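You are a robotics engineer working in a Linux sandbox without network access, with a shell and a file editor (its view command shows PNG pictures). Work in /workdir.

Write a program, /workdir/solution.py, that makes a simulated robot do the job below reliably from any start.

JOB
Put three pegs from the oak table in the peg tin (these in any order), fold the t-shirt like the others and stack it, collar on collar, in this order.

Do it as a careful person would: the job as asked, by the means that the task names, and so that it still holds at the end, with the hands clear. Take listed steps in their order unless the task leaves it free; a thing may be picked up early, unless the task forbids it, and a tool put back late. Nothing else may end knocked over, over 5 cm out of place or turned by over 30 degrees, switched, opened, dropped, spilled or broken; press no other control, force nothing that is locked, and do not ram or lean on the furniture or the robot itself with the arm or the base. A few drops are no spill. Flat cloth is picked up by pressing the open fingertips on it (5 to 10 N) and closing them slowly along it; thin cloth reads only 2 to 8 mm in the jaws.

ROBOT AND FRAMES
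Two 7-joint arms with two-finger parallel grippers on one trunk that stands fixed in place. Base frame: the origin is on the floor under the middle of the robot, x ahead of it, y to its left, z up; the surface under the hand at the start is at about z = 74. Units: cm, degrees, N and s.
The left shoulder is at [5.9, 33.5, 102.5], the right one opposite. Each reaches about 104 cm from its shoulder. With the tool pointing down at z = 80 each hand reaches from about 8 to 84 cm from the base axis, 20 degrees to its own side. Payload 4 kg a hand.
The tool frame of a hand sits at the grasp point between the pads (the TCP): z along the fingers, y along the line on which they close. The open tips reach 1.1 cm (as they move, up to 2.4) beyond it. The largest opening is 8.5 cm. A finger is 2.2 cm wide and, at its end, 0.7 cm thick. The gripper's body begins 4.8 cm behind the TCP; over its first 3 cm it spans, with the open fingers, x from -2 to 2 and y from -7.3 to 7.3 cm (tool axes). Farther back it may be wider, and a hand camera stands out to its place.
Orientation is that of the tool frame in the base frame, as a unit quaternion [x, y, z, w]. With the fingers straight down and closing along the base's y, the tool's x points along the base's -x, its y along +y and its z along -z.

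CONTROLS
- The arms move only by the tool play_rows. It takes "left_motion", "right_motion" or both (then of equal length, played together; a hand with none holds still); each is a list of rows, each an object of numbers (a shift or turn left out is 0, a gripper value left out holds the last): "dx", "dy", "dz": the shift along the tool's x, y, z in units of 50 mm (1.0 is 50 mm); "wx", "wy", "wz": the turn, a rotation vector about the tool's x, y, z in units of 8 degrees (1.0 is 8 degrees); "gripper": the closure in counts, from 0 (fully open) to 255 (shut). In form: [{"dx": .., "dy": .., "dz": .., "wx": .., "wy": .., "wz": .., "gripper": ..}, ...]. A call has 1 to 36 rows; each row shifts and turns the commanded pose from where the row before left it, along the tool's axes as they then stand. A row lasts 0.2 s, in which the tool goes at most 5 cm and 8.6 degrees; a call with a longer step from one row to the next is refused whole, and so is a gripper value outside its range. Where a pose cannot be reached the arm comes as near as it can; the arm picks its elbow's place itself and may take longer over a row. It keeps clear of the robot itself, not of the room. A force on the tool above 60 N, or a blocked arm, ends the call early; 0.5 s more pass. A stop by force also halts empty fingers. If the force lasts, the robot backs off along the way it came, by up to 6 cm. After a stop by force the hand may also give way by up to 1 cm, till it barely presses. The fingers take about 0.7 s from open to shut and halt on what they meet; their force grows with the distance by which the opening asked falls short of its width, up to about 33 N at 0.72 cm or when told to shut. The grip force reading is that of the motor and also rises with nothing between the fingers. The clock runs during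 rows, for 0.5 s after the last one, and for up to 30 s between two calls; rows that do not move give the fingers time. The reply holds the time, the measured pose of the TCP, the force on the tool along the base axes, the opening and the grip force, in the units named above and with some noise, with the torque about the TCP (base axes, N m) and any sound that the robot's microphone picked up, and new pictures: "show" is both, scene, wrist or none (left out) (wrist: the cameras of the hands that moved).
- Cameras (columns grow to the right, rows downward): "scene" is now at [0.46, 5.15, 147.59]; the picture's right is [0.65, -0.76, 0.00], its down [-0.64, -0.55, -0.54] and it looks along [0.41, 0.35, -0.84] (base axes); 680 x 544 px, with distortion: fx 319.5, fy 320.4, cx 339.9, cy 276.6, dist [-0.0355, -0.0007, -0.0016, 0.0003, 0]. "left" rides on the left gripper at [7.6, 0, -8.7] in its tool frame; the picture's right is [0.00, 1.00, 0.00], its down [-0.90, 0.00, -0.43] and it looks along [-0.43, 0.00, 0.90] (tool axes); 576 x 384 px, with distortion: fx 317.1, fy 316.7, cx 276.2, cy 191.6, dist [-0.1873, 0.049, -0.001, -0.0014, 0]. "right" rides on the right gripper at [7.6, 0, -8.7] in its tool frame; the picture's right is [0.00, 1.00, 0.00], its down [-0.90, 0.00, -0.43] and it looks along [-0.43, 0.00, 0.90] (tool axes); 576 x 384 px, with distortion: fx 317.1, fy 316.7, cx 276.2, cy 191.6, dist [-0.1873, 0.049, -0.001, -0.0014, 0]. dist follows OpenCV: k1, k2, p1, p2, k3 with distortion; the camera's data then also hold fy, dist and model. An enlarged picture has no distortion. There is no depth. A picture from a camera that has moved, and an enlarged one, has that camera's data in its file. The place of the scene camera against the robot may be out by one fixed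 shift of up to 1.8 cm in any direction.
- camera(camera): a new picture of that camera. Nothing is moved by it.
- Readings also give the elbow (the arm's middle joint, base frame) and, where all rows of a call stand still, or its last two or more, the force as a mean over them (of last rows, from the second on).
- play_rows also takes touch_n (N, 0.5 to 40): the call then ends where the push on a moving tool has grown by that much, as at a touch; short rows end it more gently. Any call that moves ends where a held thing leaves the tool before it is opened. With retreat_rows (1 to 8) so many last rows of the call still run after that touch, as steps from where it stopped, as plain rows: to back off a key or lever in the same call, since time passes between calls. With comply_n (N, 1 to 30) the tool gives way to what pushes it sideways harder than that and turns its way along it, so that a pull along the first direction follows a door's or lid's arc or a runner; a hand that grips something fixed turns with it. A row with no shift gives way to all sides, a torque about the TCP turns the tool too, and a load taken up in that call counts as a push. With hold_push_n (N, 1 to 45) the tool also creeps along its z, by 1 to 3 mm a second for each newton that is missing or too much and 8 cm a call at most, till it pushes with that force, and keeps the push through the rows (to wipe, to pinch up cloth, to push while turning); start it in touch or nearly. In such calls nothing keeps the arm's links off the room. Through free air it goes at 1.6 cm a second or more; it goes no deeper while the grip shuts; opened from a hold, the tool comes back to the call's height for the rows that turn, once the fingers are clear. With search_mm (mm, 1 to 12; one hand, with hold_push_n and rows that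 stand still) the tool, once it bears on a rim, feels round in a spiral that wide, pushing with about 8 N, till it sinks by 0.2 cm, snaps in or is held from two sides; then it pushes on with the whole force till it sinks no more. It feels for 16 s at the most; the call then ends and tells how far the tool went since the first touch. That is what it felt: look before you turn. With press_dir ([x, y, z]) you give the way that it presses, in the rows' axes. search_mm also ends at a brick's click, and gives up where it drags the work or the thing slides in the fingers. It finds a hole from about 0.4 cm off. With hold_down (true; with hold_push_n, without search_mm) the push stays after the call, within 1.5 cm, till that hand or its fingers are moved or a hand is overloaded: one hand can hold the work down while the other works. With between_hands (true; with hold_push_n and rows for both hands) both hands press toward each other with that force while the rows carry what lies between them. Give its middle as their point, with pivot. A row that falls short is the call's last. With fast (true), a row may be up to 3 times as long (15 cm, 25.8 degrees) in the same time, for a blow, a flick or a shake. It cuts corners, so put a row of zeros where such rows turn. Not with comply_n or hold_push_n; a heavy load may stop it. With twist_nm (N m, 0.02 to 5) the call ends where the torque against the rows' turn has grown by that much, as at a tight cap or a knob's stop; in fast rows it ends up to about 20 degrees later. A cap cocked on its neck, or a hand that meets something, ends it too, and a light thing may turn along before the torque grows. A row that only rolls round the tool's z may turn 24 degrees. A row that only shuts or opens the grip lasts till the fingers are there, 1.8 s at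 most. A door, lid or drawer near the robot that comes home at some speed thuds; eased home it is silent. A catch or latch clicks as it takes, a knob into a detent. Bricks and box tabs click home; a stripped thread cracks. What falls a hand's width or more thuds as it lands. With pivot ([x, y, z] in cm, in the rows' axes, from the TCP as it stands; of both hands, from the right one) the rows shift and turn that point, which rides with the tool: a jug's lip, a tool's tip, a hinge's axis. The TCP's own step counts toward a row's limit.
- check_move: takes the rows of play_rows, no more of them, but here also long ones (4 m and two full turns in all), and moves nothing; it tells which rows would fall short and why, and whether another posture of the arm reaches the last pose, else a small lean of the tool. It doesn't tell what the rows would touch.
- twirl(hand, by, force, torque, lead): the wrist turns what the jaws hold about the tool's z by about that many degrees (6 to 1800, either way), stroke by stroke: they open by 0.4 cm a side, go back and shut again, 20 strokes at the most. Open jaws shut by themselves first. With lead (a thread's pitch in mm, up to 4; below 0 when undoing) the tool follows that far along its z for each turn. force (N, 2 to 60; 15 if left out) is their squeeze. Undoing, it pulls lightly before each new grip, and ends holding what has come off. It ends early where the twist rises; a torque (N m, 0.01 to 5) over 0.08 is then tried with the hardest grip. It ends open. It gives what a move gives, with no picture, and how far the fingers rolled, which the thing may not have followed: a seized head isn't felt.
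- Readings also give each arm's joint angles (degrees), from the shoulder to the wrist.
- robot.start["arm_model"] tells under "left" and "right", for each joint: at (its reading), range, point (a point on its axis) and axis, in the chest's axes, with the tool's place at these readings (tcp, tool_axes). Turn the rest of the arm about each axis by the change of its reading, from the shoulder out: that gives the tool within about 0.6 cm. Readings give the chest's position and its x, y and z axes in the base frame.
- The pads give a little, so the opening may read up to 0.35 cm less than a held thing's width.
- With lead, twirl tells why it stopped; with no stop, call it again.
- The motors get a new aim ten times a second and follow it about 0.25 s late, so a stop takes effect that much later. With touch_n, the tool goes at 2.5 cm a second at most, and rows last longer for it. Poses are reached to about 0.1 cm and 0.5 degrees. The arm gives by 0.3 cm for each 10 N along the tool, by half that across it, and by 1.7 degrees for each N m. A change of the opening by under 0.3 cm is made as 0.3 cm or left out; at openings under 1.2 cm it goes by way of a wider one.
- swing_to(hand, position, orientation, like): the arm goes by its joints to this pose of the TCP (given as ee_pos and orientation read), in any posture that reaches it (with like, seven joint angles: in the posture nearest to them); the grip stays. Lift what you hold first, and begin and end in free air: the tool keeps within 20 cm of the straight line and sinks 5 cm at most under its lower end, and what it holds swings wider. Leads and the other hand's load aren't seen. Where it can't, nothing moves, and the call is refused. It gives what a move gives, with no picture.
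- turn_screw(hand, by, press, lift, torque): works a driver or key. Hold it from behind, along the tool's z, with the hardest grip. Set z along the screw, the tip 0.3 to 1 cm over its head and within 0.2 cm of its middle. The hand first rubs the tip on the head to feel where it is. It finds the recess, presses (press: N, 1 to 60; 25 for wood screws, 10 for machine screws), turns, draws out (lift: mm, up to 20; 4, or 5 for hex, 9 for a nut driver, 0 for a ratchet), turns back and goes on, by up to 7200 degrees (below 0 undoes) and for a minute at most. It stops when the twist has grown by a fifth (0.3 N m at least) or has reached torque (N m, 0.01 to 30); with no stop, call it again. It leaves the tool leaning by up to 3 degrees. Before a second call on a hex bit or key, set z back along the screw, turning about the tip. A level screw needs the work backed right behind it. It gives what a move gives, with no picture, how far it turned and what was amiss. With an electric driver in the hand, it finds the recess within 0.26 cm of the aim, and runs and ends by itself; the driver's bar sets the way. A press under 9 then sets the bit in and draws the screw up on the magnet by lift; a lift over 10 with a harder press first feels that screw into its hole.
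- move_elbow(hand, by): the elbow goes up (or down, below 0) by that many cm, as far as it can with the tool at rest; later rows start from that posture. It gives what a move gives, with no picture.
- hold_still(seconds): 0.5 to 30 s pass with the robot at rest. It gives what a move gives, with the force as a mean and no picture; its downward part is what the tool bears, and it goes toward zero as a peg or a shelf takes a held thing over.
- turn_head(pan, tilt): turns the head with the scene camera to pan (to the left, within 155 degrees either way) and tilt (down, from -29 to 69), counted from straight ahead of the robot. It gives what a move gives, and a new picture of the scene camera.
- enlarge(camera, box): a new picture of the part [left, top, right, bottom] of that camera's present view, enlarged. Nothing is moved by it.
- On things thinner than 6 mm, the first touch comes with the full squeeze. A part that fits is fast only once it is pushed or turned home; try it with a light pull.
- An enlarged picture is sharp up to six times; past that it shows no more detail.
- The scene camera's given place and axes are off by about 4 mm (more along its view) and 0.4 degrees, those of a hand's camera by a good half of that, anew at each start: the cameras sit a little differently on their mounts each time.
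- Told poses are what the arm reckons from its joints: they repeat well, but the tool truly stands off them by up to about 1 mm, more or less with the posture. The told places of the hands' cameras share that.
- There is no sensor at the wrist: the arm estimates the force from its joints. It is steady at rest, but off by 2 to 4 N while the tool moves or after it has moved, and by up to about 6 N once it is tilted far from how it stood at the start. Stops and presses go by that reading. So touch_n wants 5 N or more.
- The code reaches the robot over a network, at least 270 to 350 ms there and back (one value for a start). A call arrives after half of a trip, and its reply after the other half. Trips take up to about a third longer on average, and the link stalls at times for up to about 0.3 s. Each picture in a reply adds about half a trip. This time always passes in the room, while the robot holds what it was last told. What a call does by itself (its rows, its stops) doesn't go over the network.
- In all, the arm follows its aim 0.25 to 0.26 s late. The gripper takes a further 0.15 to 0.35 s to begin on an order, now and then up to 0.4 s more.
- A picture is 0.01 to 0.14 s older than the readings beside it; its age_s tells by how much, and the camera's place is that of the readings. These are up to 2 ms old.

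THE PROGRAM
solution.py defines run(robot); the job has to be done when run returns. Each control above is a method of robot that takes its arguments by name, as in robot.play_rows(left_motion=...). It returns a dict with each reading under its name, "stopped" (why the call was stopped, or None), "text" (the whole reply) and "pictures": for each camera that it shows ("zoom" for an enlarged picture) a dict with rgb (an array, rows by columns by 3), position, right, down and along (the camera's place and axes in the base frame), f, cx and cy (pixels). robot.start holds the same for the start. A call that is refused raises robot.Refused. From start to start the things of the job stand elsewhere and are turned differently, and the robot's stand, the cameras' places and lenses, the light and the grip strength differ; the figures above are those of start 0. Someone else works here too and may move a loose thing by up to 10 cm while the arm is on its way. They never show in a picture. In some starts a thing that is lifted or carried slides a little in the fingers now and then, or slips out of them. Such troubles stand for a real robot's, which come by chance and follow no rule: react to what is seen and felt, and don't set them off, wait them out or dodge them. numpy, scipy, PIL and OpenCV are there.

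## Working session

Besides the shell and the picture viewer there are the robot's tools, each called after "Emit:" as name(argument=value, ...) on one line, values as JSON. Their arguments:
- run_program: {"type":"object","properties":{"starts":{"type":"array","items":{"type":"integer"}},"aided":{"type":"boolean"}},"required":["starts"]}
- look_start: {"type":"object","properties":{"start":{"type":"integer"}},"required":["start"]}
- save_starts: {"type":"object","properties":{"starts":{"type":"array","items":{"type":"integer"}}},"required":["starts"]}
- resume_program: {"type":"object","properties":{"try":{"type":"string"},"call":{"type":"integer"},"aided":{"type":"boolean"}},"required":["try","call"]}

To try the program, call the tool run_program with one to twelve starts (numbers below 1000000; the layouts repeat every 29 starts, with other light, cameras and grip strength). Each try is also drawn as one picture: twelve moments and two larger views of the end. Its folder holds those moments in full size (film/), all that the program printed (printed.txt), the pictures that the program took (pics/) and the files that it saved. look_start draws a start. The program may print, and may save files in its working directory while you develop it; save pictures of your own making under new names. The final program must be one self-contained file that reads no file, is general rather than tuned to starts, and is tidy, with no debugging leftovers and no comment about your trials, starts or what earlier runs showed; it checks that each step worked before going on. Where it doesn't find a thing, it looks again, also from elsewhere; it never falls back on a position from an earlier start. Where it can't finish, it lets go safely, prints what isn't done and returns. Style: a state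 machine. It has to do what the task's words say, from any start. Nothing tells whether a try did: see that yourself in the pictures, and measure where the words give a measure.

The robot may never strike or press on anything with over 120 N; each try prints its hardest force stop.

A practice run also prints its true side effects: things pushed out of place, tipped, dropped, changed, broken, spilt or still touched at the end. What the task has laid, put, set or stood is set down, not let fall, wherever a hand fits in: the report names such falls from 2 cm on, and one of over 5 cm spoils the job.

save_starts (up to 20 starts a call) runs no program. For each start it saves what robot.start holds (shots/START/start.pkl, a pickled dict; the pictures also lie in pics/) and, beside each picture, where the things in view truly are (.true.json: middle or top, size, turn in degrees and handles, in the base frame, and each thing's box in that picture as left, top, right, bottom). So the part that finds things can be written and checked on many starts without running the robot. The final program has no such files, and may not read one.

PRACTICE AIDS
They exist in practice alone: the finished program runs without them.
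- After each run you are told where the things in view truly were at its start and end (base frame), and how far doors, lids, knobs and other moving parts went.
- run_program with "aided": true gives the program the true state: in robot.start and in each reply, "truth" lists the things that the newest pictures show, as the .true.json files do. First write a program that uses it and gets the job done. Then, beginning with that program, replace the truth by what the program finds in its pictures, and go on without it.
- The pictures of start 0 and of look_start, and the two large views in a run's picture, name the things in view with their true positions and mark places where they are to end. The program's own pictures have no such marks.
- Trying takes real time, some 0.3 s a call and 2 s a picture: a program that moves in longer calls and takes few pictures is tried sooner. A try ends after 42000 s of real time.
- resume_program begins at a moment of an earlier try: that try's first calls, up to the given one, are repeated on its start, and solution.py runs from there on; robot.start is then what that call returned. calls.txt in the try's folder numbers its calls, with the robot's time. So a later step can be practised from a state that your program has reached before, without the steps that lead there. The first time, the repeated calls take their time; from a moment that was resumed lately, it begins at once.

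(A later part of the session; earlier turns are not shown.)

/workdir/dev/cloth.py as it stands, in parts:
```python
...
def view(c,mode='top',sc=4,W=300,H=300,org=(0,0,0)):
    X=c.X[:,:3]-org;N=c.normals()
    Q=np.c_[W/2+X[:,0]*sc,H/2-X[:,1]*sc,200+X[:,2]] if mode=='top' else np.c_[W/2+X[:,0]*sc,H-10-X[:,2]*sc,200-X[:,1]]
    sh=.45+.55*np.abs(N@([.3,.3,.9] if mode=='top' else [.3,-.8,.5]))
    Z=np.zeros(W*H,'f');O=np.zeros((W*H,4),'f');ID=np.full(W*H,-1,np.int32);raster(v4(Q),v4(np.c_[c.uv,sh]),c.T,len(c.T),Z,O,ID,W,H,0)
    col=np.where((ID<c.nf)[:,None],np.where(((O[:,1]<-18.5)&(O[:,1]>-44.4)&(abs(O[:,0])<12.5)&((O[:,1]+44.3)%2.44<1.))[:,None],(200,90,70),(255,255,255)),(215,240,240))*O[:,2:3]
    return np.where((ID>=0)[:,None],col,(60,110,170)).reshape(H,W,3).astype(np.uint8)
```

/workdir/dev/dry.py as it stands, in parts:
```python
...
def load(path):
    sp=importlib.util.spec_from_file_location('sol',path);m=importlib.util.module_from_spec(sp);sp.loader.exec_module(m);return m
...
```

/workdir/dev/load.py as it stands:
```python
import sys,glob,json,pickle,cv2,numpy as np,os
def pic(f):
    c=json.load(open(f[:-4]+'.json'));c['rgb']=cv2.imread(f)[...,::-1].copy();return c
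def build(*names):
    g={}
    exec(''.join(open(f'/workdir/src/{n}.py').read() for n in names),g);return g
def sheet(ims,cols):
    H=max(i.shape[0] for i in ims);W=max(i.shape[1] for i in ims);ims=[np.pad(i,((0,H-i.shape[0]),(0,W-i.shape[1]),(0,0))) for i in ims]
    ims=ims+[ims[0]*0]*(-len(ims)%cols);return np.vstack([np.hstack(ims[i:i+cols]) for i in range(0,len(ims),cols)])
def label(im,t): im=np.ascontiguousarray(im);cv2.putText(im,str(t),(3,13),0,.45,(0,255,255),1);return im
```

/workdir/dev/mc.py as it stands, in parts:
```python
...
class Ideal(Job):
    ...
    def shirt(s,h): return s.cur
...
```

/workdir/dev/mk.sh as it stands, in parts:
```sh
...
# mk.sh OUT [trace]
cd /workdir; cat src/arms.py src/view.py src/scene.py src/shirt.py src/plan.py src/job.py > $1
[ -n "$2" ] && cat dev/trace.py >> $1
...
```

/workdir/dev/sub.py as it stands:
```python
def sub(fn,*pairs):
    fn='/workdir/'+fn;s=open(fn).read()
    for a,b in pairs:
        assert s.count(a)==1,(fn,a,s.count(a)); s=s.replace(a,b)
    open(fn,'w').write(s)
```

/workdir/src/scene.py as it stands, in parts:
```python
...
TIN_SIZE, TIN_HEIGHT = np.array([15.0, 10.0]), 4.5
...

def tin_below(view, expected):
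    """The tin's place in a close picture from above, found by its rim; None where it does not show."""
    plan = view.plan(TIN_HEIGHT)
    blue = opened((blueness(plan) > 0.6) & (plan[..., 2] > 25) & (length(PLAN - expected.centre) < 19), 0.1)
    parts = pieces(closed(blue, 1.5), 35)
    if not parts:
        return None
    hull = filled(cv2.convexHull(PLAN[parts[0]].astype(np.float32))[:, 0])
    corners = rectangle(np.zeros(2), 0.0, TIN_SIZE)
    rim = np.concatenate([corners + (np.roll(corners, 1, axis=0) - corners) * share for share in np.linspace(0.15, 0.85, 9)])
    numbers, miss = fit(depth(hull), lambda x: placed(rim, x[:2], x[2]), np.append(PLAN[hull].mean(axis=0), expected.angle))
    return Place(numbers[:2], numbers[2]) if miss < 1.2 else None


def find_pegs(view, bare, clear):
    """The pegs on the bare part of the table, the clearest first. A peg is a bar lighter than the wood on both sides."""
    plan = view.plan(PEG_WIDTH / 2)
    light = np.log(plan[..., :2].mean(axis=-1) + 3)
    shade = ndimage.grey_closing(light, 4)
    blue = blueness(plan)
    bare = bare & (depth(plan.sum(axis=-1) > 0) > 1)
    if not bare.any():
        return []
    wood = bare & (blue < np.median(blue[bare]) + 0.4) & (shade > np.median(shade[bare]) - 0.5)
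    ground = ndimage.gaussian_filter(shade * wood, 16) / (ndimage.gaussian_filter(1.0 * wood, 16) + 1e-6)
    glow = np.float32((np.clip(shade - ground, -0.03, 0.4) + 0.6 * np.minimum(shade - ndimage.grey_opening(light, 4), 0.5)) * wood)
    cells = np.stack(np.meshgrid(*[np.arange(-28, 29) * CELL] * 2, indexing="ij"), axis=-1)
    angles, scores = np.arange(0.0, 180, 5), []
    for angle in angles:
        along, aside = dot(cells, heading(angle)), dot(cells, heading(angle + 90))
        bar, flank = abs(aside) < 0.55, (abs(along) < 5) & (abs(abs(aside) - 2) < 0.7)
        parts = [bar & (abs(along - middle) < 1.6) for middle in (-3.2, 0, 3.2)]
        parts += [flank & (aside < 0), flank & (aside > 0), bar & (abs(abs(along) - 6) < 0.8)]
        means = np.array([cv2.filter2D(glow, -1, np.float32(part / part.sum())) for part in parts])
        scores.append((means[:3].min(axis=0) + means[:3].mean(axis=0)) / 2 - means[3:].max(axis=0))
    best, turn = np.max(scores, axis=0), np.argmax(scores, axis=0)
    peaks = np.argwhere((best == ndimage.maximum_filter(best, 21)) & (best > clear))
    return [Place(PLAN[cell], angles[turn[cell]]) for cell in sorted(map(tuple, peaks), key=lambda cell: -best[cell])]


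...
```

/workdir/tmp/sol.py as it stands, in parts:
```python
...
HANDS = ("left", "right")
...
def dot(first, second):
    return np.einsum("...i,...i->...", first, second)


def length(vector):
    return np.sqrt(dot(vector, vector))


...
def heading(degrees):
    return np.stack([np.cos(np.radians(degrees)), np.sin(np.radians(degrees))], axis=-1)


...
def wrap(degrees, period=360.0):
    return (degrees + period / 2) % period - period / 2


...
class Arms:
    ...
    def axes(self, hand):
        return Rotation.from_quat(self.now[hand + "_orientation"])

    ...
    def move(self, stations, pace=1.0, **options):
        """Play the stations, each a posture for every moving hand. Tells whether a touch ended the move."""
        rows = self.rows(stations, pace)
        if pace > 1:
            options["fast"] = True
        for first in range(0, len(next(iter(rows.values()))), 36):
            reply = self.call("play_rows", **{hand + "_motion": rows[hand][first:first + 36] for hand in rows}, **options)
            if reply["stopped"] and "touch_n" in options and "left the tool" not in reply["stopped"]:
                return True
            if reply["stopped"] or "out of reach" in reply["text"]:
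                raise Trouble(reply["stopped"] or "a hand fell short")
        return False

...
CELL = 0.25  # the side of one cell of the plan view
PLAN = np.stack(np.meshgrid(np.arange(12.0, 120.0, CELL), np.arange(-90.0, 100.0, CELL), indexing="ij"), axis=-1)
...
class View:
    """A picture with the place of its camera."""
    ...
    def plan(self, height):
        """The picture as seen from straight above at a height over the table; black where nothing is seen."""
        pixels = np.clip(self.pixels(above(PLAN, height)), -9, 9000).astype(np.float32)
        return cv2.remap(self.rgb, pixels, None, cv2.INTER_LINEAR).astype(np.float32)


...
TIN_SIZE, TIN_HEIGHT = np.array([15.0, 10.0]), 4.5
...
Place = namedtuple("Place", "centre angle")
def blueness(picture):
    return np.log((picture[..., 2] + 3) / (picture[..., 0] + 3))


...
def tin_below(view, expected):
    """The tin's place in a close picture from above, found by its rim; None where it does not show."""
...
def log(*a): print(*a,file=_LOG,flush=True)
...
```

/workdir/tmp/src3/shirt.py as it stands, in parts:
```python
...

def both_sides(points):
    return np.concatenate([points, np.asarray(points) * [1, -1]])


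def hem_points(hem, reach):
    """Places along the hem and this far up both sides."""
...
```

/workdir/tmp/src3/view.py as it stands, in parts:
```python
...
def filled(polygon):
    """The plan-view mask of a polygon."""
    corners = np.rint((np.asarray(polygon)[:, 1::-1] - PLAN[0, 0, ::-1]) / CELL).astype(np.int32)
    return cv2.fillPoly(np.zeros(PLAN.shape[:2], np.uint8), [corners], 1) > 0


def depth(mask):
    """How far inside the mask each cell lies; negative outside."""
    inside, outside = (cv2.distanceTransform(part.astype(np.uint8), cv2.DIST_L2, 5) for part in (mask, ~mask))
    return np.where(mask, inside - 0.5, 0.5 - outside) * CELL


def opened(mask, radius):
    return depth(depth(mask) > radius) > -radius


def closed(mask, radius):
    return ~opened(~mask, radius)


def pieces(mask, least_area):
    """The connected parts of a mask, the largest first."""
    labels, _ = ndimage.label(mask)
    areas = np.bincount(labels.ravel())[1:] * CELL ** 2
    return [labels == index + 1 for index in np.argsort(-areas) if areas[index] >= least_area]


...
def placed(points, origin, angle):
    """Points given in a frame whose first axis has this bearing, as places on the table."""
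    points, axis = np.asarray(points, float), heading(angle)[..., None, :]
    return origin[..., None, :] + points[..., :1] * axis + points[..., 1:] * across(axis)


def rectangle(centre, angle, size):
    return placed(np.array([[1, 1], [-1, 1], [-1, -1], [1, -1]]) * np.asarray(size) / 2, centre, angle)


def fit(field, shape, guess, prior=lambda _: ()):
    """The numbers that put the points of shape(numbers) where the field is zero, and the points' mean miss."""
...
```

View /workdir/tmp/a.png

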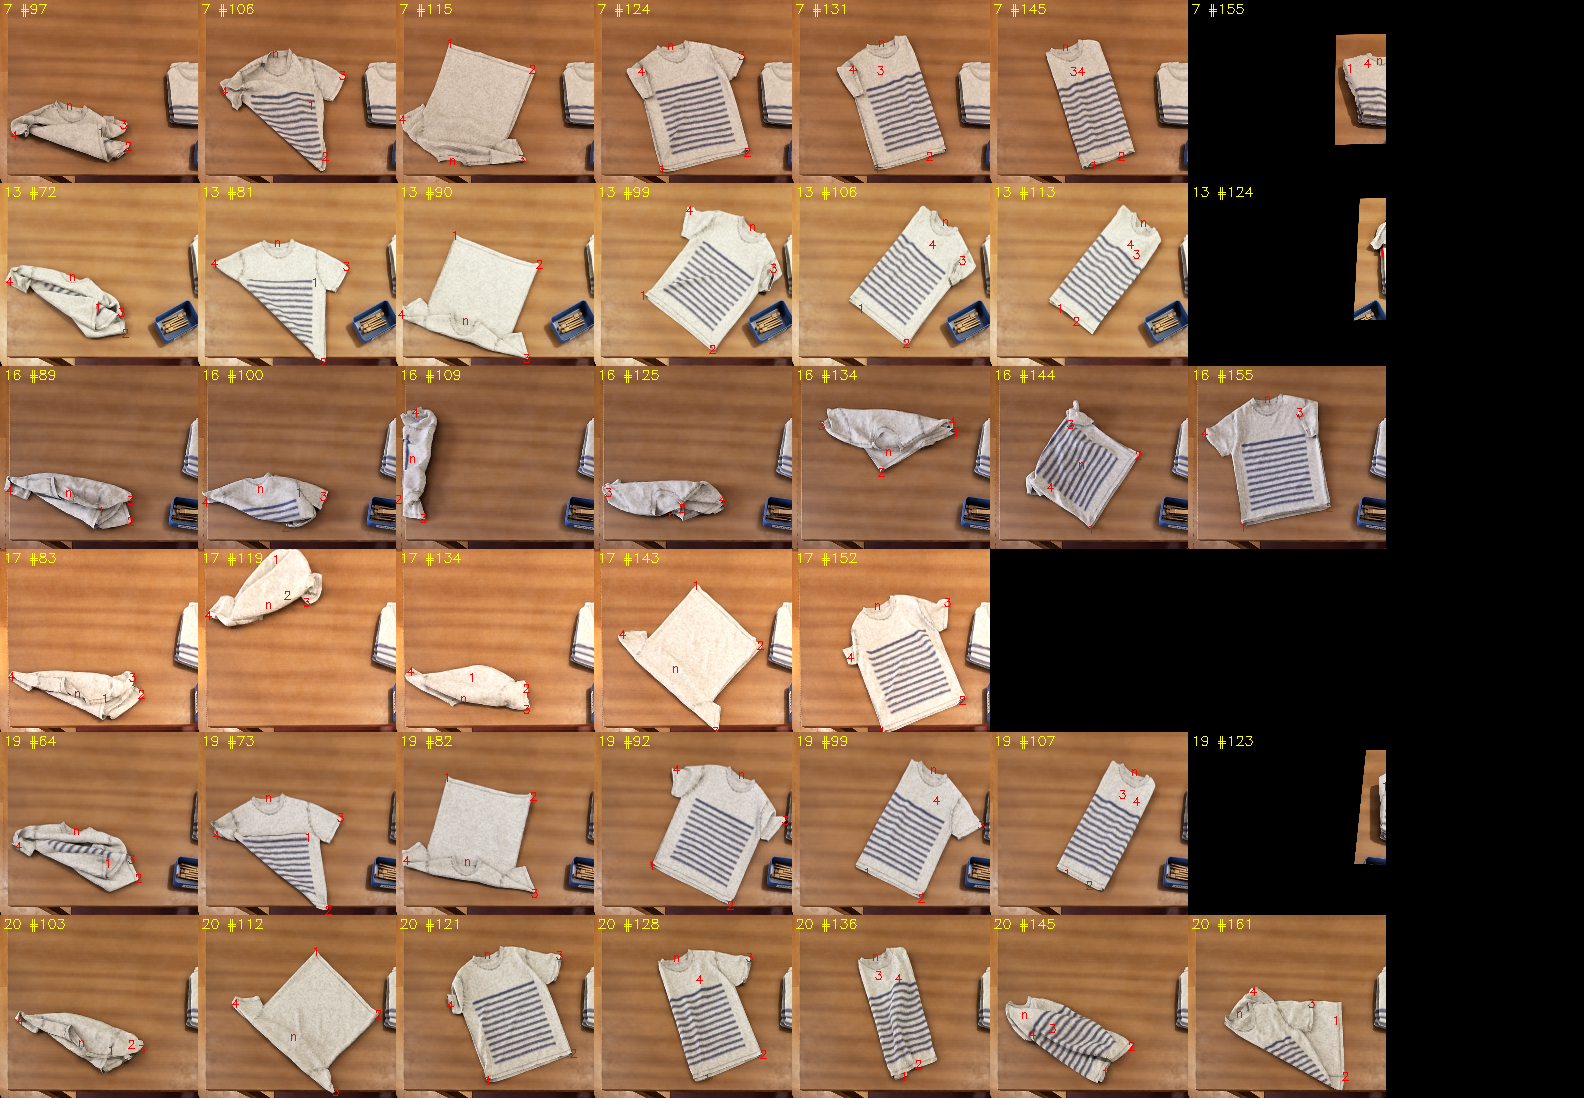

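```bash
cd /workdir; python3 - <<'EOF'
import re,glob
for d in sorted(glob.glob('runs/012_*')):
    L=open(d+'/log.txt').read().split('\n');kind='';out=[]
    for i,l in enumerate(L):
        if l.startswith('== lay_by') or l.startswith('== fold_'): kind=l.split()[1].split('_')[-1]
        if l.startswith('== unfold'): kind='side1'
        if l.startswith('== pinch'):
            blk=[]
            for m in L[i+1:]:
                if not m.startswith('#'): break
                blk.append(m)
            blk=blk[2:]
            f=lambda m:[(float(z),int(ln),float(F),float(o)) for z,ln,F,o in re.findall(r'[lr]:\[[^,]*, [^,]*, ([^\]]*)\] ln(\d+) j3=\S+ F\[[^,]*, [^,]*, ([^\]]*)\] o(\S+)',m)]
            k=[j for j,m in enumerate(blk) if f(m) and f(m)[0][3]<1.5]
            if not k: continue
            k=k[0]
            out.append(kind+':'+' '.join(f"(ln{b[1]} z{b[0]-74:.1f} F{a[2]:.0f}>{b[2]:.0f}>{c[2]:.0f} o{c[3]})" for a,b,c in zip(f(blk[0]),f(blk[k-1]),f(blk[k]))))
    print(d[-7:]);print('\n'.join('  '+o for o in out))
EOF
grep -n "inside(\|PINCH_OPENING\s*[,=]\|1.5, -\|lean\b.*26\|aim(back" tmp/src3/job.py tmp/src3/plan.py | head -20
```

```text
start12
  end:(ln0 z0.2 F5>5>7 o0.37)
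  pair:(ln1 z0.2 F4>4>8 o0.44) (ln0 z0.4 F9>9>10 o0.67)
  pair:(ln0 z0.2 F3>4>7 o0.44) (ln0 z0.1 F4>4>6 o0.3)
  end:(ln9 z0.2 F3>4>5 o0.33)
  pair:(ln0 z0.1 F1>5>11 o0.37) (ln24 z0.8 F4>5>4 o0.41)
  pair:(ln0 z0.1 F2>4>5 o0.55) (ln0 z0.1 F3>6>6 o0.37)
  hem:(ln9 z0.4 F5>5>4 o0.52) (ln7 z0.2 F4>4>4 o0.37)
  hem:(ln22 z0.9 F10>9>14 o0.55) (ln0 z0.1 F3>6>12 o0.41)
  pair:(ln9 z0.2 F1>6>6 o0.33) (ln9 z0.2 F1>5>6 o0.3)
  side1:(ln0 z0.1 F2>5>8 o0.37) (ln0 z0.1 F3>7>8 o0.41)
start14
  end:(ln0 z0.3 F5>5>8 o0.32)
  pair:(ln0 z0.2 F6>5>9 o0.76) (ln0 z0.1 F2>5>8 o0.48)
  hem:(ln9 z0.2 F2>6>7 o0.41) (ln0 z0.1 F4>7>9 o0.28)
  side1:(ln9 z0.2 F1>4>4 o0.32) (ln30 z0.6 F3>5>7 o0.28)
  pair:(ln9 z0.2 F3>4>6 o0.41) (ln7 z0.2 F4>5>7 o0.36)
  pair:(ln9 z0.1 F2>6>6 o0.32) (ln0 z0.0 F5>7>10 o0.36)
  side1:(ln24 z0.5 F2>6>7 o0.36) (ln0 z0.1 F4>6>7 o0.32)
  side:(ln0 z0.1 F5>5>8 o0.36) (ln0 z0.1 F3>7>8 o0.36)
  pair:(ln15 z0.3 F5>5>5 o0.52) (ln0 z0.2 F7>7>10 o0.64)
  end:(ln9 z0.1 F2>5>5 o0.36)
start15
  end:(ln9 z0.6 F5>5>6 o0.39)
  pair:(ln0 z0.4 F8>8>10 o0.7) (ln0 z0.2 F5>8>7 o0.43)
  pair:(ln9 z0.3 F3>4>6 o0.51) (ln17 z0.6 F6>6>3 o0.43)
  end:(ln7 z0.3 F4>6>8 o0.62)
  pair:(ln0 z0.3 F8>8>10 o0.62) (ln0 z0.1 F4>8>0 o0.0)
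  pair:(ln0 z0.2 F7>7>10 o0.7) (ln0 z0.2 F5>5>0 o0.0)
  pair:(ln7 z0.3 F2>2>7 o0.62) (ln0 z0.2 F2>2>5 o0.0)
  end:(ln7 z0.3 F4>4>7 o0.47)
  pair:(ln0 z0.2 F4>5>5 o0.51) (ln7 z0.1 F2>5>9 o0.39)
  pair:(ln0 z0.3 F5>6>7 o0.59) (ln9 z0.4 F5>6>9 o0.39)
start21
  end:(ln0 z0.3 F7>7>10 o0.36)
  pair:(ln0 z0.2 F5>7>8 o0.45) (ln1 z0.1 F4>5>8 o0.27)
  pair:(ln0 z0.6 F11>11>13 o0.36) (ln0 z0.0 F4>5>8 o0.39)
  hem:(ln9 z0.2 F4>6>8 o0.39) (ln0 z0.2 F6>6>10 o0.51)
  hem:(ln15 z0.4 F5>5>9 o0.6) (ln7 z0.5 F10>10>16 o0.87)
  pair:(ln0 z0.0 F5>6>10 o0.39) (ln30 z0.5 F3>6>7 o0.45)
  pair:(ln0 z0.0 F5>7>9 o0.39) (ln0 z0.2 F7>7>8 o0.84)
  end:(ln15 z0.3 F2>6>12 o0.36)
  pair:(ln0 z0.2 F6>7>9 o0.33) (ln0 z0.1 F6>8>11 o0.45)
  pair:(ln1 z0.1 F5>5>8 o0.36) (ln0 z0.0 F3>6>5 o0.39)
start25
  end:(ln17 z0.7 F9>9>9 o0.29)
  pair:(ln0 z0.2 F6>6>7 o0.53) (ln0 z0.1 F3>4>8 o0.29)
  pair:(ln9 z0.0 F0>6>8 o0.76) (ln0 z0.0 F2>5>7 o0.36)
  hem:(ln0 z0.1 F3>5>9 o0.36) (ln0 z0.0 F3>5>6 o0.32)
  side1:(ln7 z0.2 F5>8>10 o0.36) (ln24 z0.3 F1>5>5 o0.36)
  side:(ln0 z0.1 F5>8>11 o0.36) (ln0 z-0.1 F2>5>7 o0.36)
_start8

tmp/src3/job.py:5:PINCH_OPENING, RELEASE_OPENING = 4.0, 3.0
tmp/src3/job.py:251:        return shirt.inside(end, 1.3 + 0.8 * self.misses)
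tmp/src3/plan.py:72:    return aim(back, 26)
```

```bash
cd /workdir; for r in 012_start14 012_start25 009_start7 009_start13 009_start19 009_start20 009_start17 009_start16; do echo $r; grep -m1 -A14 '^== lay_by_hem' runs/$r/log.txt | grep -v face_up | sed 's/real=[0-9]* //; s/j3=[-0-9]* //g; s/play_rows//; s/, /,/g' | cut -c1-175 | awk '/^== unfold/{exit} {print}' | tail -n +2; done 2>&1 | head -90
```

```text
012_start14
== pinch ('r/l',[63.9,4.9],-122.3,30.4,0.3)
#92 14 ['fast'] t=271.6 l:[72.0,17.9,88.9] ln16 F[-0.1,-0.8,-1.4] o4.05 r:[55.8,-8.1,89.1] ln16 F[-0.4,0.5,0.8] o4.05 
#93 3 [] t=273.8 l:[72.0,17.4,75.3] ln9 F[1.9,0.3,0.6] o4.05 r:[55.7,-8.0,75.2] ln0 F[-0.3,-1.6,1.2] o4.05 
#94 2 [] t=275.8 l:[71.9,17.7,74.2] ln9 F[1.5,-0.6,1.6] o4.05 r:[55.7,-8.0,74.1] ln0 F[0.6,-1.1,4.4] o4.05 
#95 1 [] t=276.8 l:[71.9,17.7,74.2] ln9 F[0.5,-0.2,3.7] o4.07 r:[55.7,-7.9,74.1] ln0 F[0.2,-1.4,5.1] o4.07 
#96 1 [] t=277.9 l:[72.0,17.7,74.2] ln9 F[-0.5,-0.8,6.4] o4.07 r:[55.7,-7.9,74.1] ln0 F[-0.4,-1.6,6.7] o4.07 
#97 4 [] t=285.5 l:[72.0,17.8,74.3] ln9 F[-0.6,0.7,7.1] o0.41 r:[55.7,-7.8,74.2] ln0 F[-1.6,-1.2,9.1] o0.28 
== lay ('cost',2.6,'end',[[29.5,8.0],-77.3,1.0],'back',12.7)
#98 11 ['fast'] t=289.3 l:[75.9,33.7,122.5] ln46 F[0.3,-2.1,-1.0] o0.41 r:[82.6,4.9,122.4] ln67 F[-1.4,0.5,1.5] o0.24 
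#99 2 ['touch_n'] t=291.5 l:[75.7,35.0,123.0] ln46 F[0.2,-3.0,-1.1] o0.41 r:[82.8,3.6,123.0] ln67 F[-1.5,2.7,0.5] o0.24 
#100 23 [] t=297.0 l:[27.4,22.9,83.6] ln24 F[-0.5,0.5,0.1] o3.0 r:[32.3,-6.9,83.2] ln16 F[-1.9,1.9,0.6] o3.04 
   tin [[36.2,-38.8],68.8] pile [[59.4,-22.9],17.1]
012_start25
== pinch ('l/r',[44.2,25.5],52.5,29.6,0.0)
#89 18 ['fast'] t=264.2 l:[53.2,37.4,88.9] ln16 F[-0.8,-0.4,-0.6] o4.04 r:[35.3,13.6,89.0] ln16 F[-0.5,-1.3,0.3] o4.04 
#90 3 [] t=265.6 l:[53.3,37.1,75.2] ln0 F[0.6,1.1,1.0] o4.04 r:[35.2,13.7,75.2] ln0 F[-0.8,-0.7,1.5] o4.04 
#91 2 [] t=267.6 l:[53.2,37.3,74.1] ln0 F[1.4,-0.5,2.7] o4.04 r:[35.3,13.8,74.0] ln0 F[-0.3,-0.6,2.7] o4.04 
#92 1 [] t=268.6 l:[53.3,37.3,74.1] ln0 F[0.3,-0.4,4.9] o4.04 r:[35.3,13.8,74.0] ln0 F[-0.3,-1.2,5.4] o4.08 
#93 4 [] t=272.1 l:[53.3,37.2,74.2] ln0 F[0.1,-1.5,8.8] o0.36 r:[35.3,13.9,74.1] ln0 F[-0.6,-1.1,6.3] o0.32 
== lay ('cost',2.2,'end',[[29.5,8.0],67.5,1.0],'back',-22.5)
#94 12 ['fast'] t=276.1 l:[82.2,1.8,122.3] ln67 F[-0.8,1.2,-0.4] o0.36 r:[71.3,-24.6,122.5] ln46 F[0.1,-1.0,-1.3] o0.32 
#95 2 ['touch_n'] t=277.9 l:[82.5,2.8,122.8] ln67 F[-1.4,0.3,-1.1] o0.36 r:[70.7,-25.9,122.8] ln46 F[-0.4,0.1,0.3] o0.32 stopped in row 2 (left hand): the force on the tool ch
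#96 23 [] t=284.1 l:[35.6,21.3,83.6] ln8 F[1.6,1.0,0.4] o3.04 r:[24.1,-4.9,83.5] ln8 F[-0.3,-0.8,1.0] o3.0 
   tin [[37.3,-32.4],107.5] pile [[64.2,-37.4],-16.5]
009_start7
== pinch ('r/l',[66.4,17.2],-106.9,31.9,0.2)
#116 17 ['fast'] t=361.7 l:[71.1,32.6,89.1] ln16 F[1.4,0.5,0.9] o4.04 r:[61.5,2.0,89.1] ln16 F[0.1,-1.7,-1.7] o4.04 
#117 3 [] t=363.9 l:[70.9,32.2,75.5] ln9 F[2.1,0.2,-1.0] o4.04 r:[61.6,1.7,75.3] ln9 F[-1.2,-1.3,-1.5] o4.04 
#118 7 ['hold_push_n'] t=374.7 l:[71.0,32.6,74.4] ln9 F[1.4,1.3,7.1] o0.36 r:[61.7,2.1,74.3] ln9 F[-1.9,-0.9,7.0] o0.32 
== lay ('cost',2.3,'end',[[29.5,11.5],-76.9,1.0],'back',13.1)
#119 9 ['fast'] t=378.1 l:[75.7,38.2,122.4] ln46 F[2.2,0.0,1.7] o0.32 r:[82.8,8.1,122.3] ln66 F[-0.3,-3.7,-1.2] o0.28 
#120 1 ['touch_n'] t=379.5 l:[75.5,38.8,123.0] ln46 F[0.6,0.0,-0.5] o0.32 r:[82.9,7.4,122.9] ln67 F[-0.6,-3.2,-1.5] o0.28 
#121 23 [] t=385.1 l:[27.4,26.8,83.6] ln24 F[0.6,-0.6,0.5] o3.04 r:[32.1,-4.1,83.6] ln16 F[-1.5,-0.5,-0.6] o3.0 
   tin [[29.8,-28.2],86.0] pile [[52.8,-21.0],3.2]
009_start13
== pinch ('r/l',[62.2,15.1],-109.7,31.1,0.1)
#91 16 ['fast'] t=279.1 l:[67.5,29.8,88.8] ln16 F[4.0,-0.9,0.8] o3.95 r:[56.9,0.3,88.8] ln16 F[-1.4,0.4,-0.2] o3.95 
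#92 3 [] t=281.3 l:[67.4,29.8,75.3] ln0 F[0.2,-0.9,0.6] o3.95 r:[57.1,0.6,75.3] ln0 F[-0.4,0.2,-0.6] o3.95 
#93 7 ['hold_push_n'] t=289.5 l:[67.5,29.8,74.2] ln0 F[0.1,-0.9,6.9] o0.28 r:[57.1,0.7,74.3] ln0 F[-1.6,-0.9,6.9] o0.35 
== lay ('cost',2.2,'end',[[36.5,18.5],-124.7,1.0],'back',-34.7)
#94 11 ['fast'] t=292.9 l:[87.1,1.9,122.5] ln67 F[1.6,-2.6,0.6] o0.28 r:[69.9,-22.8,122.5] ln46 F[-1.8,-0.2,-1.2] o0.32 
#95 2 ['touch_n'] t=294.3 l:[87.6,2.7,123.0] ln67 F[0.6,-2.6,0.2] o0.28 r:[69.3,-23.7,122.9] ln39 F[-0.3,-0.1,-0.9] o0.32 
#96 23 [] t=299.9 l:[45.1,32.9,83.6] ln16 F[1.2,-2.1,-1.8] o2.97 r:[26.9,5.5,83.5] ln8 F[-0.4,-0.5,-1.6] o3.01 
   tin [[34.8,-13.9],113.2] pile [[57.1,-30.7],7.3]
009_start19
== pinch ('r/l',[67.4,13.6],-101.7,30.9,0.2)
#83 16 ['fast'] t=263.5 l:[70.3,28.6,88.8] ln16 F[1.0,-0.9,-1.4] o4.0 r:[64.1,-1.7,89.0] ln16 F[-1.2,0.5,-1.5] o4.0 
#84 4 [] t=265.2 l:[70.5,28.5,75.5] ln9 F[0.9,-1.1,0.6] o4.03 r:[64.2,-1.6,75.5] ln9 F[1.6,0.6,-1.2] o4.0 
#85 7 ['hold_push_n'] t=277.0 l:[70.6,28.8,74.4] ln9 F[-2.9,-0.2,7.1] o0.3 r:[64.3,-1.3,74.3] ln9 F[0.8,1.6,6.9] o0.3 
== lay ('cost',2.0,'end',[[33.0,11.5],-116.7,1.0],'back',-26.7)
#86 11 ['fast'] t=280.9 l:[85.3,2.0,122.3] ln67 F[1.8,0.8,0.1] o0.3 r:[71.9,-24.5,122.3] ln46 F[-0.6,0.9,-2.7] o0.3 
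#87 2 ['touch_n'] t=283.1 l:[85.7,2.8,123.0] ln67 F[2.6,-0.1,-0.2] o0.3 r:[71.4,-25.8,123.1] ln46 F[-1.0,0.7,-1.8] o0.3 
#88 23 [] t=288.8 l:[40.5,26.8,83.4] ln16 F[0.7,-1.5,-0.4] o2.96 r:[25.1,-2.7,83.6] ln8 F[-0.1,-0.8,-2.2] o2.96 
   tin [[34.1,-24.7],87.3] pile [[57.0,-35.4],-4.6]
009_start20
== pinch ('r/l',[62.6,-2.5],-134.7,31.6,0.4)
#113 15 ['fast'] t=336.8 l:[73.5,8.9,89.1] ln24 F[-1.6,-2.3,-1.2] o4.03 r:[51.4,-13.9,88.9] ln16 F[1.7,0.5,-0.5] o4.0 
#114 5 [] t=339.5 l:[73.3,8.2,75.3] ln17 F[0.3,-0.2,0.1] o4.03 r:[51.5,-13.7,75.1] ln0 F[2.0,-1.1,0.7] o4.0 
#115 7 ['hold_push_n'] t=351.4 l:[73.9,8.5,74.5] ln18 F[-1.8,-1.7,6.6] o0.35 r:[51.5,-13.6,74.2] ln0 F[-0.4,-1.0,6.7] o0.29 
== lay ('cost',2.3,'end',[[33.0,4.5],-74.7,1.0],'back',15.3)
#116 12 ['fast'] t=354.7 l:[78.5,32.5,122.5] ln51 F[-0.9,-2.2,-0.1] o0.32 r:[86.5,3.4,122.3] ln74 F[2.4,-3.0,-2.8] o0.29 
#117 1 ['touch_n'] t=356.1 l:[77.9,33.4,123.1] ln52 F[-1.8,-3.4,-0.9] o0.32 r:[86.5,2.5,122.9] ln75 F[2.8,-0.6,-1.8] o0.29 
#118 23 [] t=361.7 l:[29.9,19.4,83.3] ln16 F[0.0,0.0,-3.1] o3.01 r:[36.7,-10.9,83.5] ln8 F[1.8,0.4,-0.4] o2.96 
   tin [[32.6,-32.2],75.8] pile [[56.3,-28.4],-3.0]
009_start17
== pinch ('r/l',[68.4,2.6],-133.1,31.8,0.7)
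#144 15 ['fast'] t=491.6 l:[79.5,14.5,89.3] ln32 F[-1.1,-0.1,-0.5] o4.04 r:[57.7,-9.2,89.1] ln16 F[-1.6,1.5,0.3] o4.04 
#145 5 [] t=494.2 l:[78.5,13.7,75.6] ln24 F[-0.6,-1.0,-0.2] o4.04 r:[57.6,-9.0,75.2] ln0 F[-0.8,3.1,0.5] o4.04 
#146 7 ['hold_push_n'] t=506.1 l:[79.5,14.2,74.5] ln25 F[-2.1,0.4,7.4] o0.32 r:[57.6,-8.7,74.2] ln0 F[-0.3,2.7,6.9] o0.4 
== lay ('cost',2.7,'end',[[33.0,4.5],-73.1,1.0],'back',16.9)
#147 12 ['fast'] t=510.1 l:[77.5,34.1,122.2] ln51 F[-3.1,-0.2,-1.4] o0.32 r:[86.3,4.5,122.3] ln75 F[-3.9,2.7,0.6] o0.24 
#148 1 ['touch_n'] t=512.1 l:[77.1,34.8,122.9] ln52 F[-2.2,0.7,-1.8] o0.32 r:[86.6,3.8,123.0] ln75 F[-4.0,3.6,-0.6] o0.24 
#149 23 [] t=517.6 l:[29.3,19.5,83.5] ln16 F[-0.9,0.9,0.2] o3.0 r:[37.3,-10.8,83.3] ln8 F[-1.3,2.5,1.1] o3.04 
   tin [[35.3,-26.1],179.3] pile [[59.9,-24.9],-9.7]
009_start16
== pinch ('l/r',[42.4,2.5],147.1,31.3,0.1)
#145 16 ['fast'] t=452.3 l:[29.0,11.0,88.8] ln0 F[0.4,1.3,-1.1] o4.0 r:[55.5,-6.0,89.4] ln16 F[0.1,0.1,0.8] o3.97 
#146 4 [] t=453.9 l:[29.3,10.9,75.3] ln7 F[0.3,0.7,-0.8] o4.0 r:[55.4,-6.1,75.3] ln0 F[0.2,-0.3,0.1] o3.97 
#147 7 ['hold_push_n'] t=461.9 l:[29.3,11.0,74.3] ln7 F[1.2,1.5,6.2] o0.32 r:[55.6,-5.9,74.3] ln0 F[-0.4,0.0,7.0] o0.45 
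== lay ('cost',2.3,'end',[[33.0,11.5],102.1,1.0],'back',12.1)
#148 13 ['fast'] t=466.1 l:[79.8,37.1,122.5] ln52 F[-0.1,1.4,-1.0] o0.29 r:[86.1,7.3,122.4] ln75 F[0.8,1.0,-0.6] o0.35 
#149 1 ['touch_n'] t=468.0 l:[79.5,37.9,122.9] ln52 F[-0.4,1.4,-0.5] o0.29 r:[86.1,6.6,123.0] ln75 F[1.0,1.6,0.8] o0.35 
#150 23 [] t=473.4 l:[31.4,26.7,83.5] ln24 F[-0.7,-0.1,-0.5] o3.01 r:[36.1,-4.6,83.4] ln8 F[0.8,-1.3,-0.7] o3.04 
   tin [[32.0,-22.6],82.2] pile [[56.9,-32.1],-12.8]
```

```bash
cd /workdir; export OMP_NUM_THREADS=1 OPENBLAS_NUM_THREADS=1; PX=5.8 python3 dev/show.py 09.7#124 09.13#99 09.16#155 09.17#152 09.19#92 09.20#121 12.25#100 12.12#129 09.20#136 12.14#156 09.7#145 09.13#113
```

```text
(no output)
```

View /workdir/tmp/a.png

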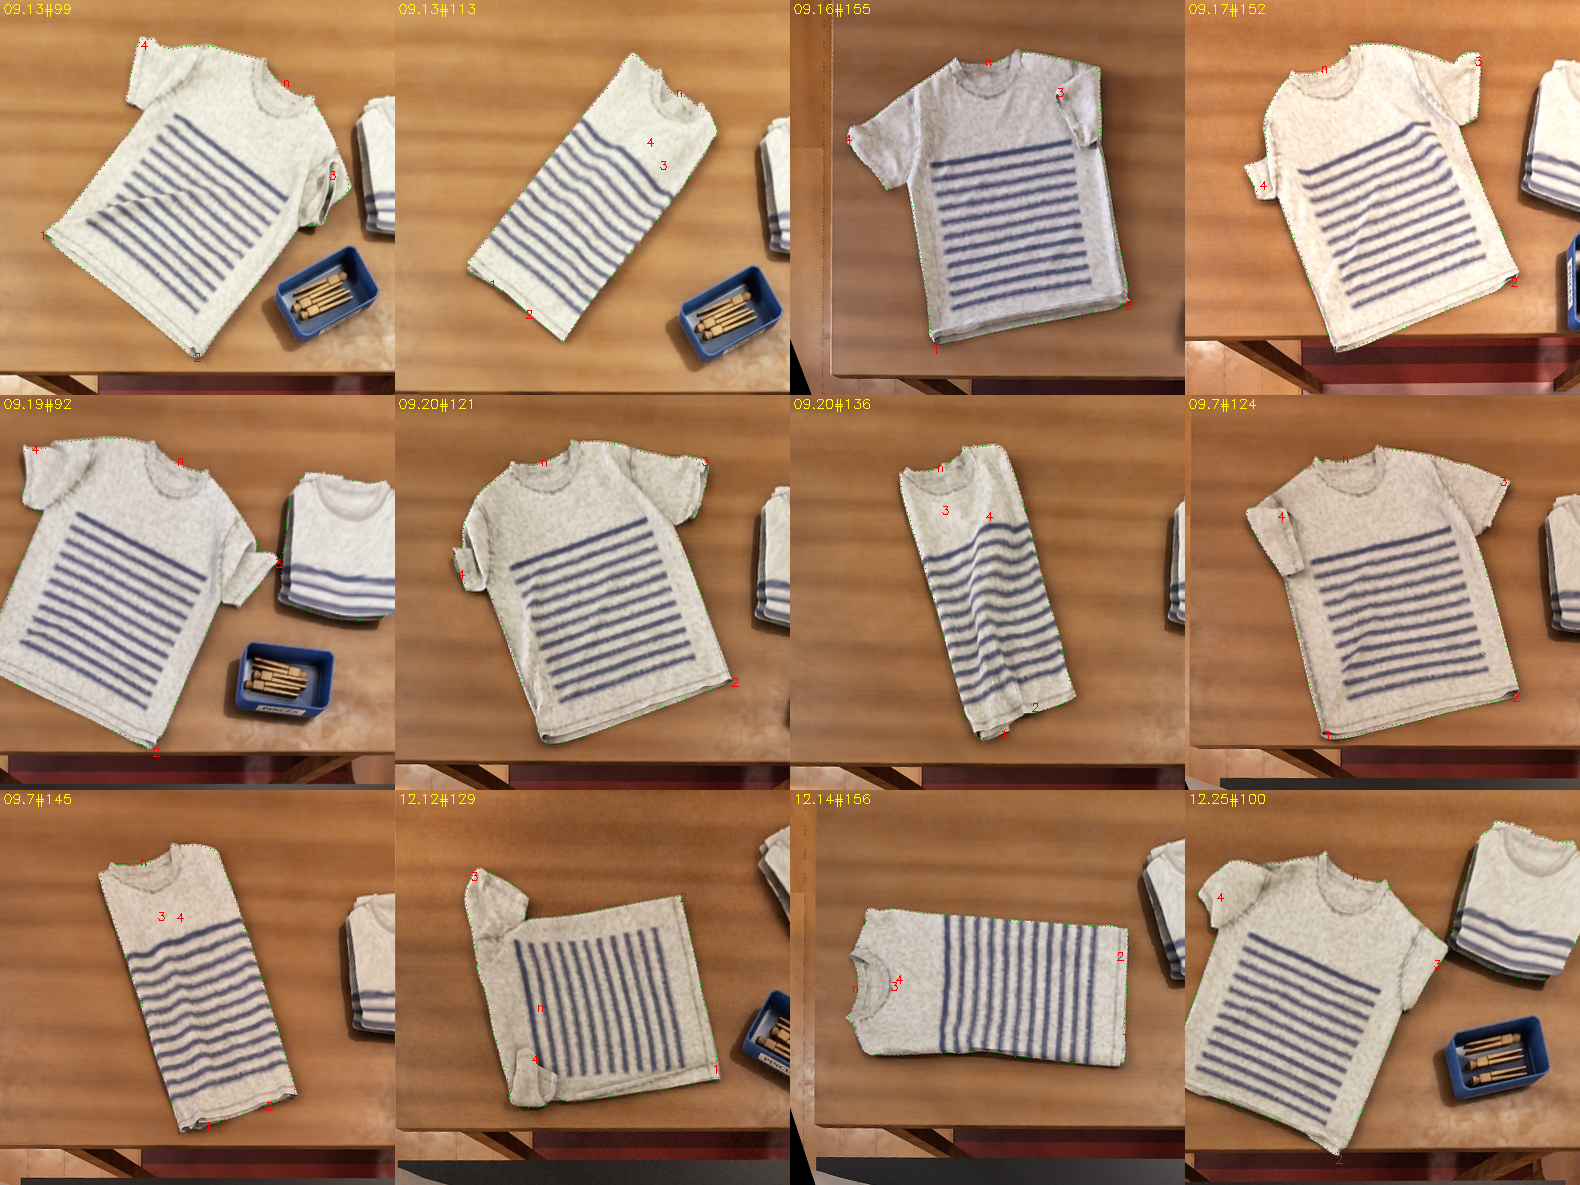

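```bash
cd /workdir; export OMP_NUM_THREADS=1 OPENBLAS_NUM_THREADS=1; cat > dev/t_tin.py <<'EOF'
from load import *
import re
globals().update(build('arms','view','scene'))
ims=[]
for d in sorted(glob.glob('runs/012_*')+glob.glob('runs/009_*')):
    for f in sorted(glob.glob(d+'/st*.pkl')):
        s=pickle.load(open(f,'rb'));h=[k for k in s['pictures'] if k in HANDS]
        if not h or not .7<s[h[0]+'_opening']<2.3: continue
        v=View(s['pictures'][h[0]]);t=[t for t in s.get('truth',[]) if t['name']=='peg tin'];exp=Place(*s['job']['tin'])
        if length(v.position[:2]-exp.centre)>16: continue
        r=tin_below(v,exp);err=r and t and np.round([*(r.centre-t[0]['centre'][:2]),wrap(r.angle-t[0]['yaw'],180)],1)
        print(f[5:],h[0][0],err if r else None,end=' | ')
        if r is None and len(ims)<12 and (not ims or f[5:16]!=last or len(ims)%3):
            last=f[5:16];p=v.plan(TIN_HEIGHT);im=p[...,::-1].astype('u1').copy();c=((exp.centre-PLAN[0,0])/CELL).astype(int)
            b=np.clip(blueness(p)*128,0,255).astype('u1');ims+=[label(cv2.resize(v.rgb[...,::-1],(384,256)),f[5:]),cv2.resize(np.hstack([im[c[0]-50:c[0]+50,c[1]-50:c[1]+50],np.dstack([b[c[0]-50:c[0]+50,c[1]-50:c[1]+50]]*3)]),(384,192))]
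if ims: cv2.imwrite('tmp/a.png',sheet(ims,4))
EOF
python3 dev/t_tin.py
```

```text
009_start13/st019.pkl r [-0.4  0.5 -1.9] | 009_start13/st034.pkl l [ 0.4 -0.4 -0.2] | 009_start13/st049.pkl l [ 0.2 -0.5  2. ] | 009_start16/st019.pkl l [-0.  -0.3  2. ] | 009_start16/st038.pkl l [-0.  -0.4  2.6] | 009_start16/st058.pkl l [ 0.2 -0.5 -1.1] | 009_start16/st073.pkl l [ 0.1 -0.6 -1.8] | 009_start17/st019.pkl l [-0.   0.1 -4.4] | 009_start17/st039.pkl r [ 0.   0.1 -0.9] | 009_start17/st067.pkl r [0.1 0.1 0.2] | 009_start19/st019.pkl l [-0.   0.1  0.6] | 009_start19/st034.pkl r [0.2 0.6 0.6] | 009_start19/st049.pkl l [ 0.  -0.1 -0.4] | 009_start20/st019.pkl l [ 0.1 -0.1  1.4] | 009_start20/st034.pkl l [ 0.3 -0.2 -2.2] | 009_start20/st057.pkl l [ 0.2 -0.3  0.5] | 009_start20/st082.pkl l [ 0.1 -0.7 -1.6] | 009_start7/st029.pkl l [-0.  -0.   0.9] | 009_start7/st049.pkl l [-0.  -0.2 -1.3] | 009_start7/st069.pkl l [ 0.  -0.1  0.6] | 012_start12/st018.pkl l [-1.3 -2.3  1.1] | 012_start12/st020.pkl l [-0.2 -0.2  1.6] | 012_start12/st034.pkl r [0.2 0.4 1.1] | 012_start12/st048.pkl l [-0.1 -0.4 -4.9] | 012_start14/st018.pkl r [-0.2 -0.4  1.9] | 012_start14/st033.pkl l None | 012_start14/st048.pkl r [0.3 0.8 0.1] | 012_start14/st063.pkl l [-0.2 -0.3  1.5] | 012_start15/st018.pkl r [-0.3  0.1 -1. ] | 012_start15/st032.pkl l [-0.1 -0.5 -1.6] | 012_start15/st046.pkl r None | 012_start15/st061.pkl r None | 012_start15/st076.pkl r None | 012_start15/st091.pkl r [0.  0.5 0.2] | 012_start21/st018.pkl l [ 0.1 -0.3  1.2] | 012_start21/st032.pkl l [ 0.  -0.2 -1.1] | 012_start21/st053.pkl l [ 0.  -0.3 -1.9] | 012_start25/st018.pkl r [ 0.1 -0.   1.4] | 012_start25/st032.pkl l [ 0.4 -0.1 -3.8] | 012_start25/st047.pkl r [ 0.2 -0.2 -0. ] | 012_start8/st018.pkl r [-0.3  2.1 -2.5] | 012_start8/st032.pkl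 l [ 0.  -0.5 -2.5] | 012_start8/st046.pkl r None | 012_start8/st061.pkl r None | 012_start8/st076.pkl r None | 012_start8/st091.pkl r None | 012_start8/st106.pkl r None | 012_start8/st121.pkl r None | 012_start8/st136.pkl r None | 
```

View /workdir/tmp/a.png

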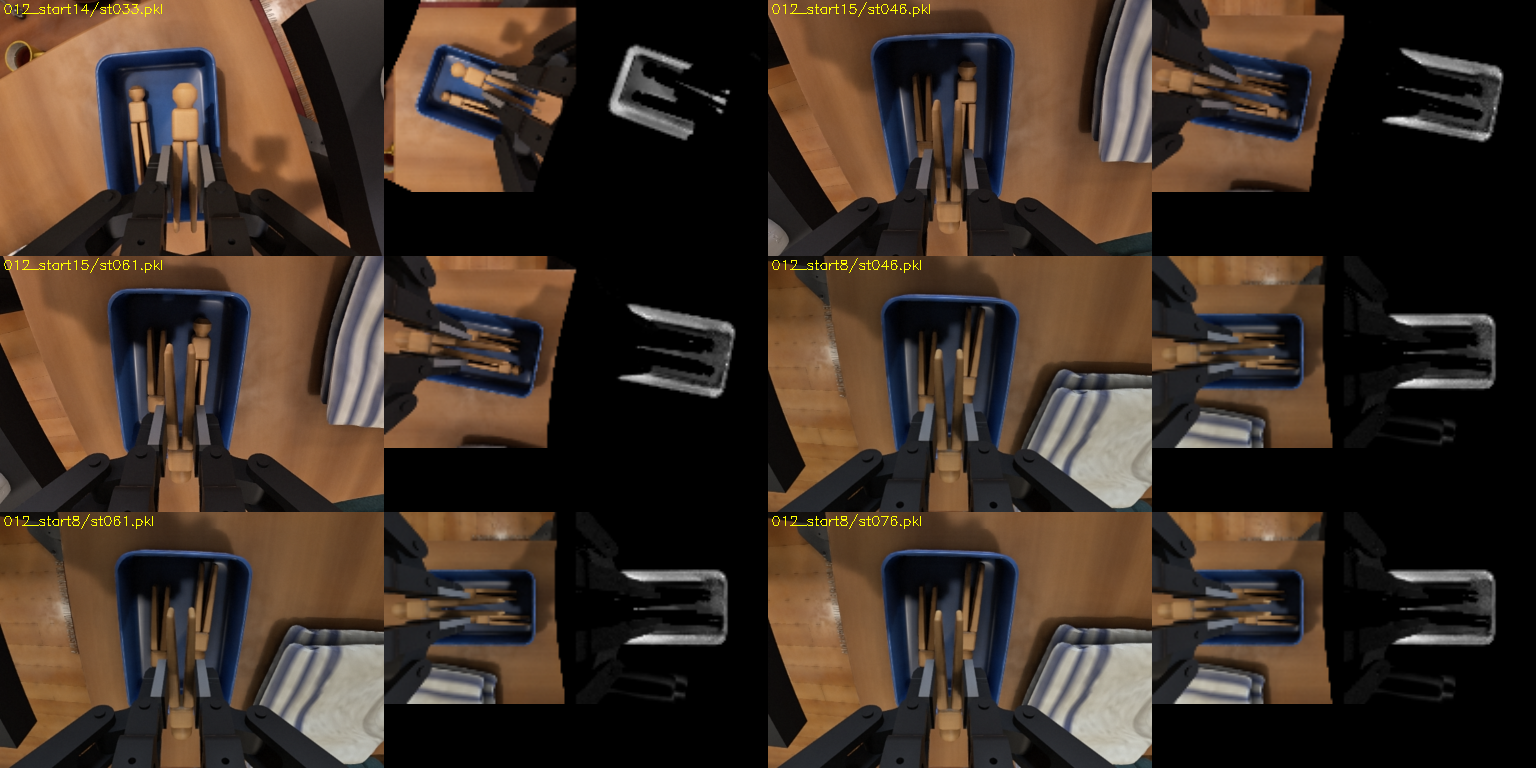

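```bash
cd /workdir; export OMP_NUM_THREADS=1 OPENBLAS_NUM_THREADS=1; cat dev/sub.py; python3 - <<'EOF'
import sys;sys.path.insert(0,'dev')
from sub import sub
t=open('src/scene.py').read();a=t.index('def tin_below');b=t.index('def find_pegs')
new='''def tin_below(view, expected):
    """The tin's place in a hand's picture, found by the end of its rim that the fingers do not hide; else None."""
    plan = view.plan(TIN_HEIGHT)
    blue = opened((blueness(plan) > 0.6) & (plan[..., 2] > 25) & (length(PLAN - expected.centre) < 19), 0.1)
    parts = pieces(closed(blue, 1.5), 25)
    if not parts:
        return None
    hull = filled(cv2.convexHull(PLAN[parts[0]].astype(np.float32))[:, 0])
    angle = expected.angle + 180 * (dot(heading(expected.angle), view.axes[1, :2]) > 0)
    rim = both_sides([[0.5, 0.1], [0.5, 0.2], [0.5, 0.3], *([along, 0.5] for along in np.linspace(0, 0.38, 6))]) * TIN_SIZE
    middle = PLAN[hull].mean(axis=0)
    middle += (dot(PLAN[hull] - middle, heading(angle)).max() - TIN_SIZE[0] / 2) * heading(angle)
    numbers, miss = fit(depth(hull), lambda x: placed(rim, x[:2], x[2]), np.append(middle, angle))
    return Place(numbers[:2], numbers[2]) if miss < 0.8 else None


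'''
open('src/scene.py','w').write(t[:a]+new+t[b:])
sub('src/shirt.py',('''def both_sides(points):
    return np.concatenate([points, np.asarray(points) * [1, -1]])


''',''))
sub('src/view.py',('def rectangle(','''def both_sides(points):
    return np.concatenate([points, np.asarray(points) * [1, -1]])


def rectangle('''))
EOF
python3 dev/t_tin.py | sed 's/_start/./g; s/.pkl//g; s/  */ /g'
```

```text
def sub(fn,*pairs):
    fn='/workdir/'+fn;s=open(fn).read()
    for a,b in pairs:
        assert s.count(a)==1,(fn,a,s.count(a)); s=s.replace(a,b)
    open(fn,'w').write(s)
009.13/st019 r [-0.3 0.4 -1.3] | 009.13/st034 l [ 0.2 -0.2 0.7] | 009.13/st049 l [ 0.2 -0.3 -0.6] | 009.16/st019 l [ 0. -0.2 1.1] | 009.16/st038 l [ 0.1 -0.2 0.6] | 009.16/st058 l [ 0.1 -0.2 0.1] | 009.16/st073 l [ 0.1 -0.2 -0.1] | 009.17/st019 l [-0.3 0. -2.5] | 009.17/st039 r [-0.1 0. 0.7] | 009.17/st067 r [-0. 0.1 0.6] | 009.19/st019 l [ 0. 0. -0.3] | 009.19/st034 r [0.1 0.7 0.2] | 009.19/st049 l [0. 0.2 0.2] | 009.20/st019 l [ 0.2 -0.2 0.2] | 009.20/st034 l [ 0.2 -0.2 0.7] | 009.20/st057 l [ 0.2 -0.2 0.8] | 009.20/st082 l [ 0.2 -0.1 1. ] | 009.7/st029 l [0. 0.2 0.3] | 009.7/st049 l [-0.1 0.2 1.9] | 009.7/st069 l [-0. 0.2 1.8] | 012.12/st018 l [-0. 0.1 2.1] | 012.12/st020 l [-0.1 -0. 0.9] | 012.12/st034 r [ 0.1 0.5 -0.1] | 012.12/st048 l [ 0. -0. -1.1] | 012.14/st018 r [-0.2 -0.1 0.9] | 012.14/st033 l [-0.1 0.1 1.2] | 012.14/st048 r [ 0.2 0.7 -0.5] | 012.14/st063 l [ 0. 0.1 -0.9] | 012.15/st018 r [-0.2 0.2 0.1] | 012.15/st032 l [-0.1 -0.3 0.4] | 012.15/st046 r None | 012.15/st061 r None | 012.15/st076 r None | 012.15/st091 r [-0.1 0.4 0.5] | 012.21/st018 l [0.1 0. 1.7] | 012.21/st032 l [-0.1 0. 1.9] | 012.21/st053 l [ 0. 0.1 -1.5] | 012.25/st018 r [ 0.1 0. -0.8] | 012.25/st032 l [0.1 0.2 0.8] | 012.25/st047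 r [ 0.2 -0. 0.4] | 012.8/st018 r [-0.2 -0.2 0. ] | 012.8/st032 l [-0.1 -0.2 -0.1] | 012.8/st046 r [-0.2 0.1 0. ] | 012.8/st061 r [-0.2 0.1 0. ] | 012.8/st076 r [-0.2 0.1 0. ] | 012.8/st091 r [-0.2 0.1 0.2] | 012.8/st106 r [-0.2 0.1 0. ] | 012.8/st121 r [-0.1 0.1 0. ] | 012.8/st136 r [-0.2 0.1 0. ] | 
```

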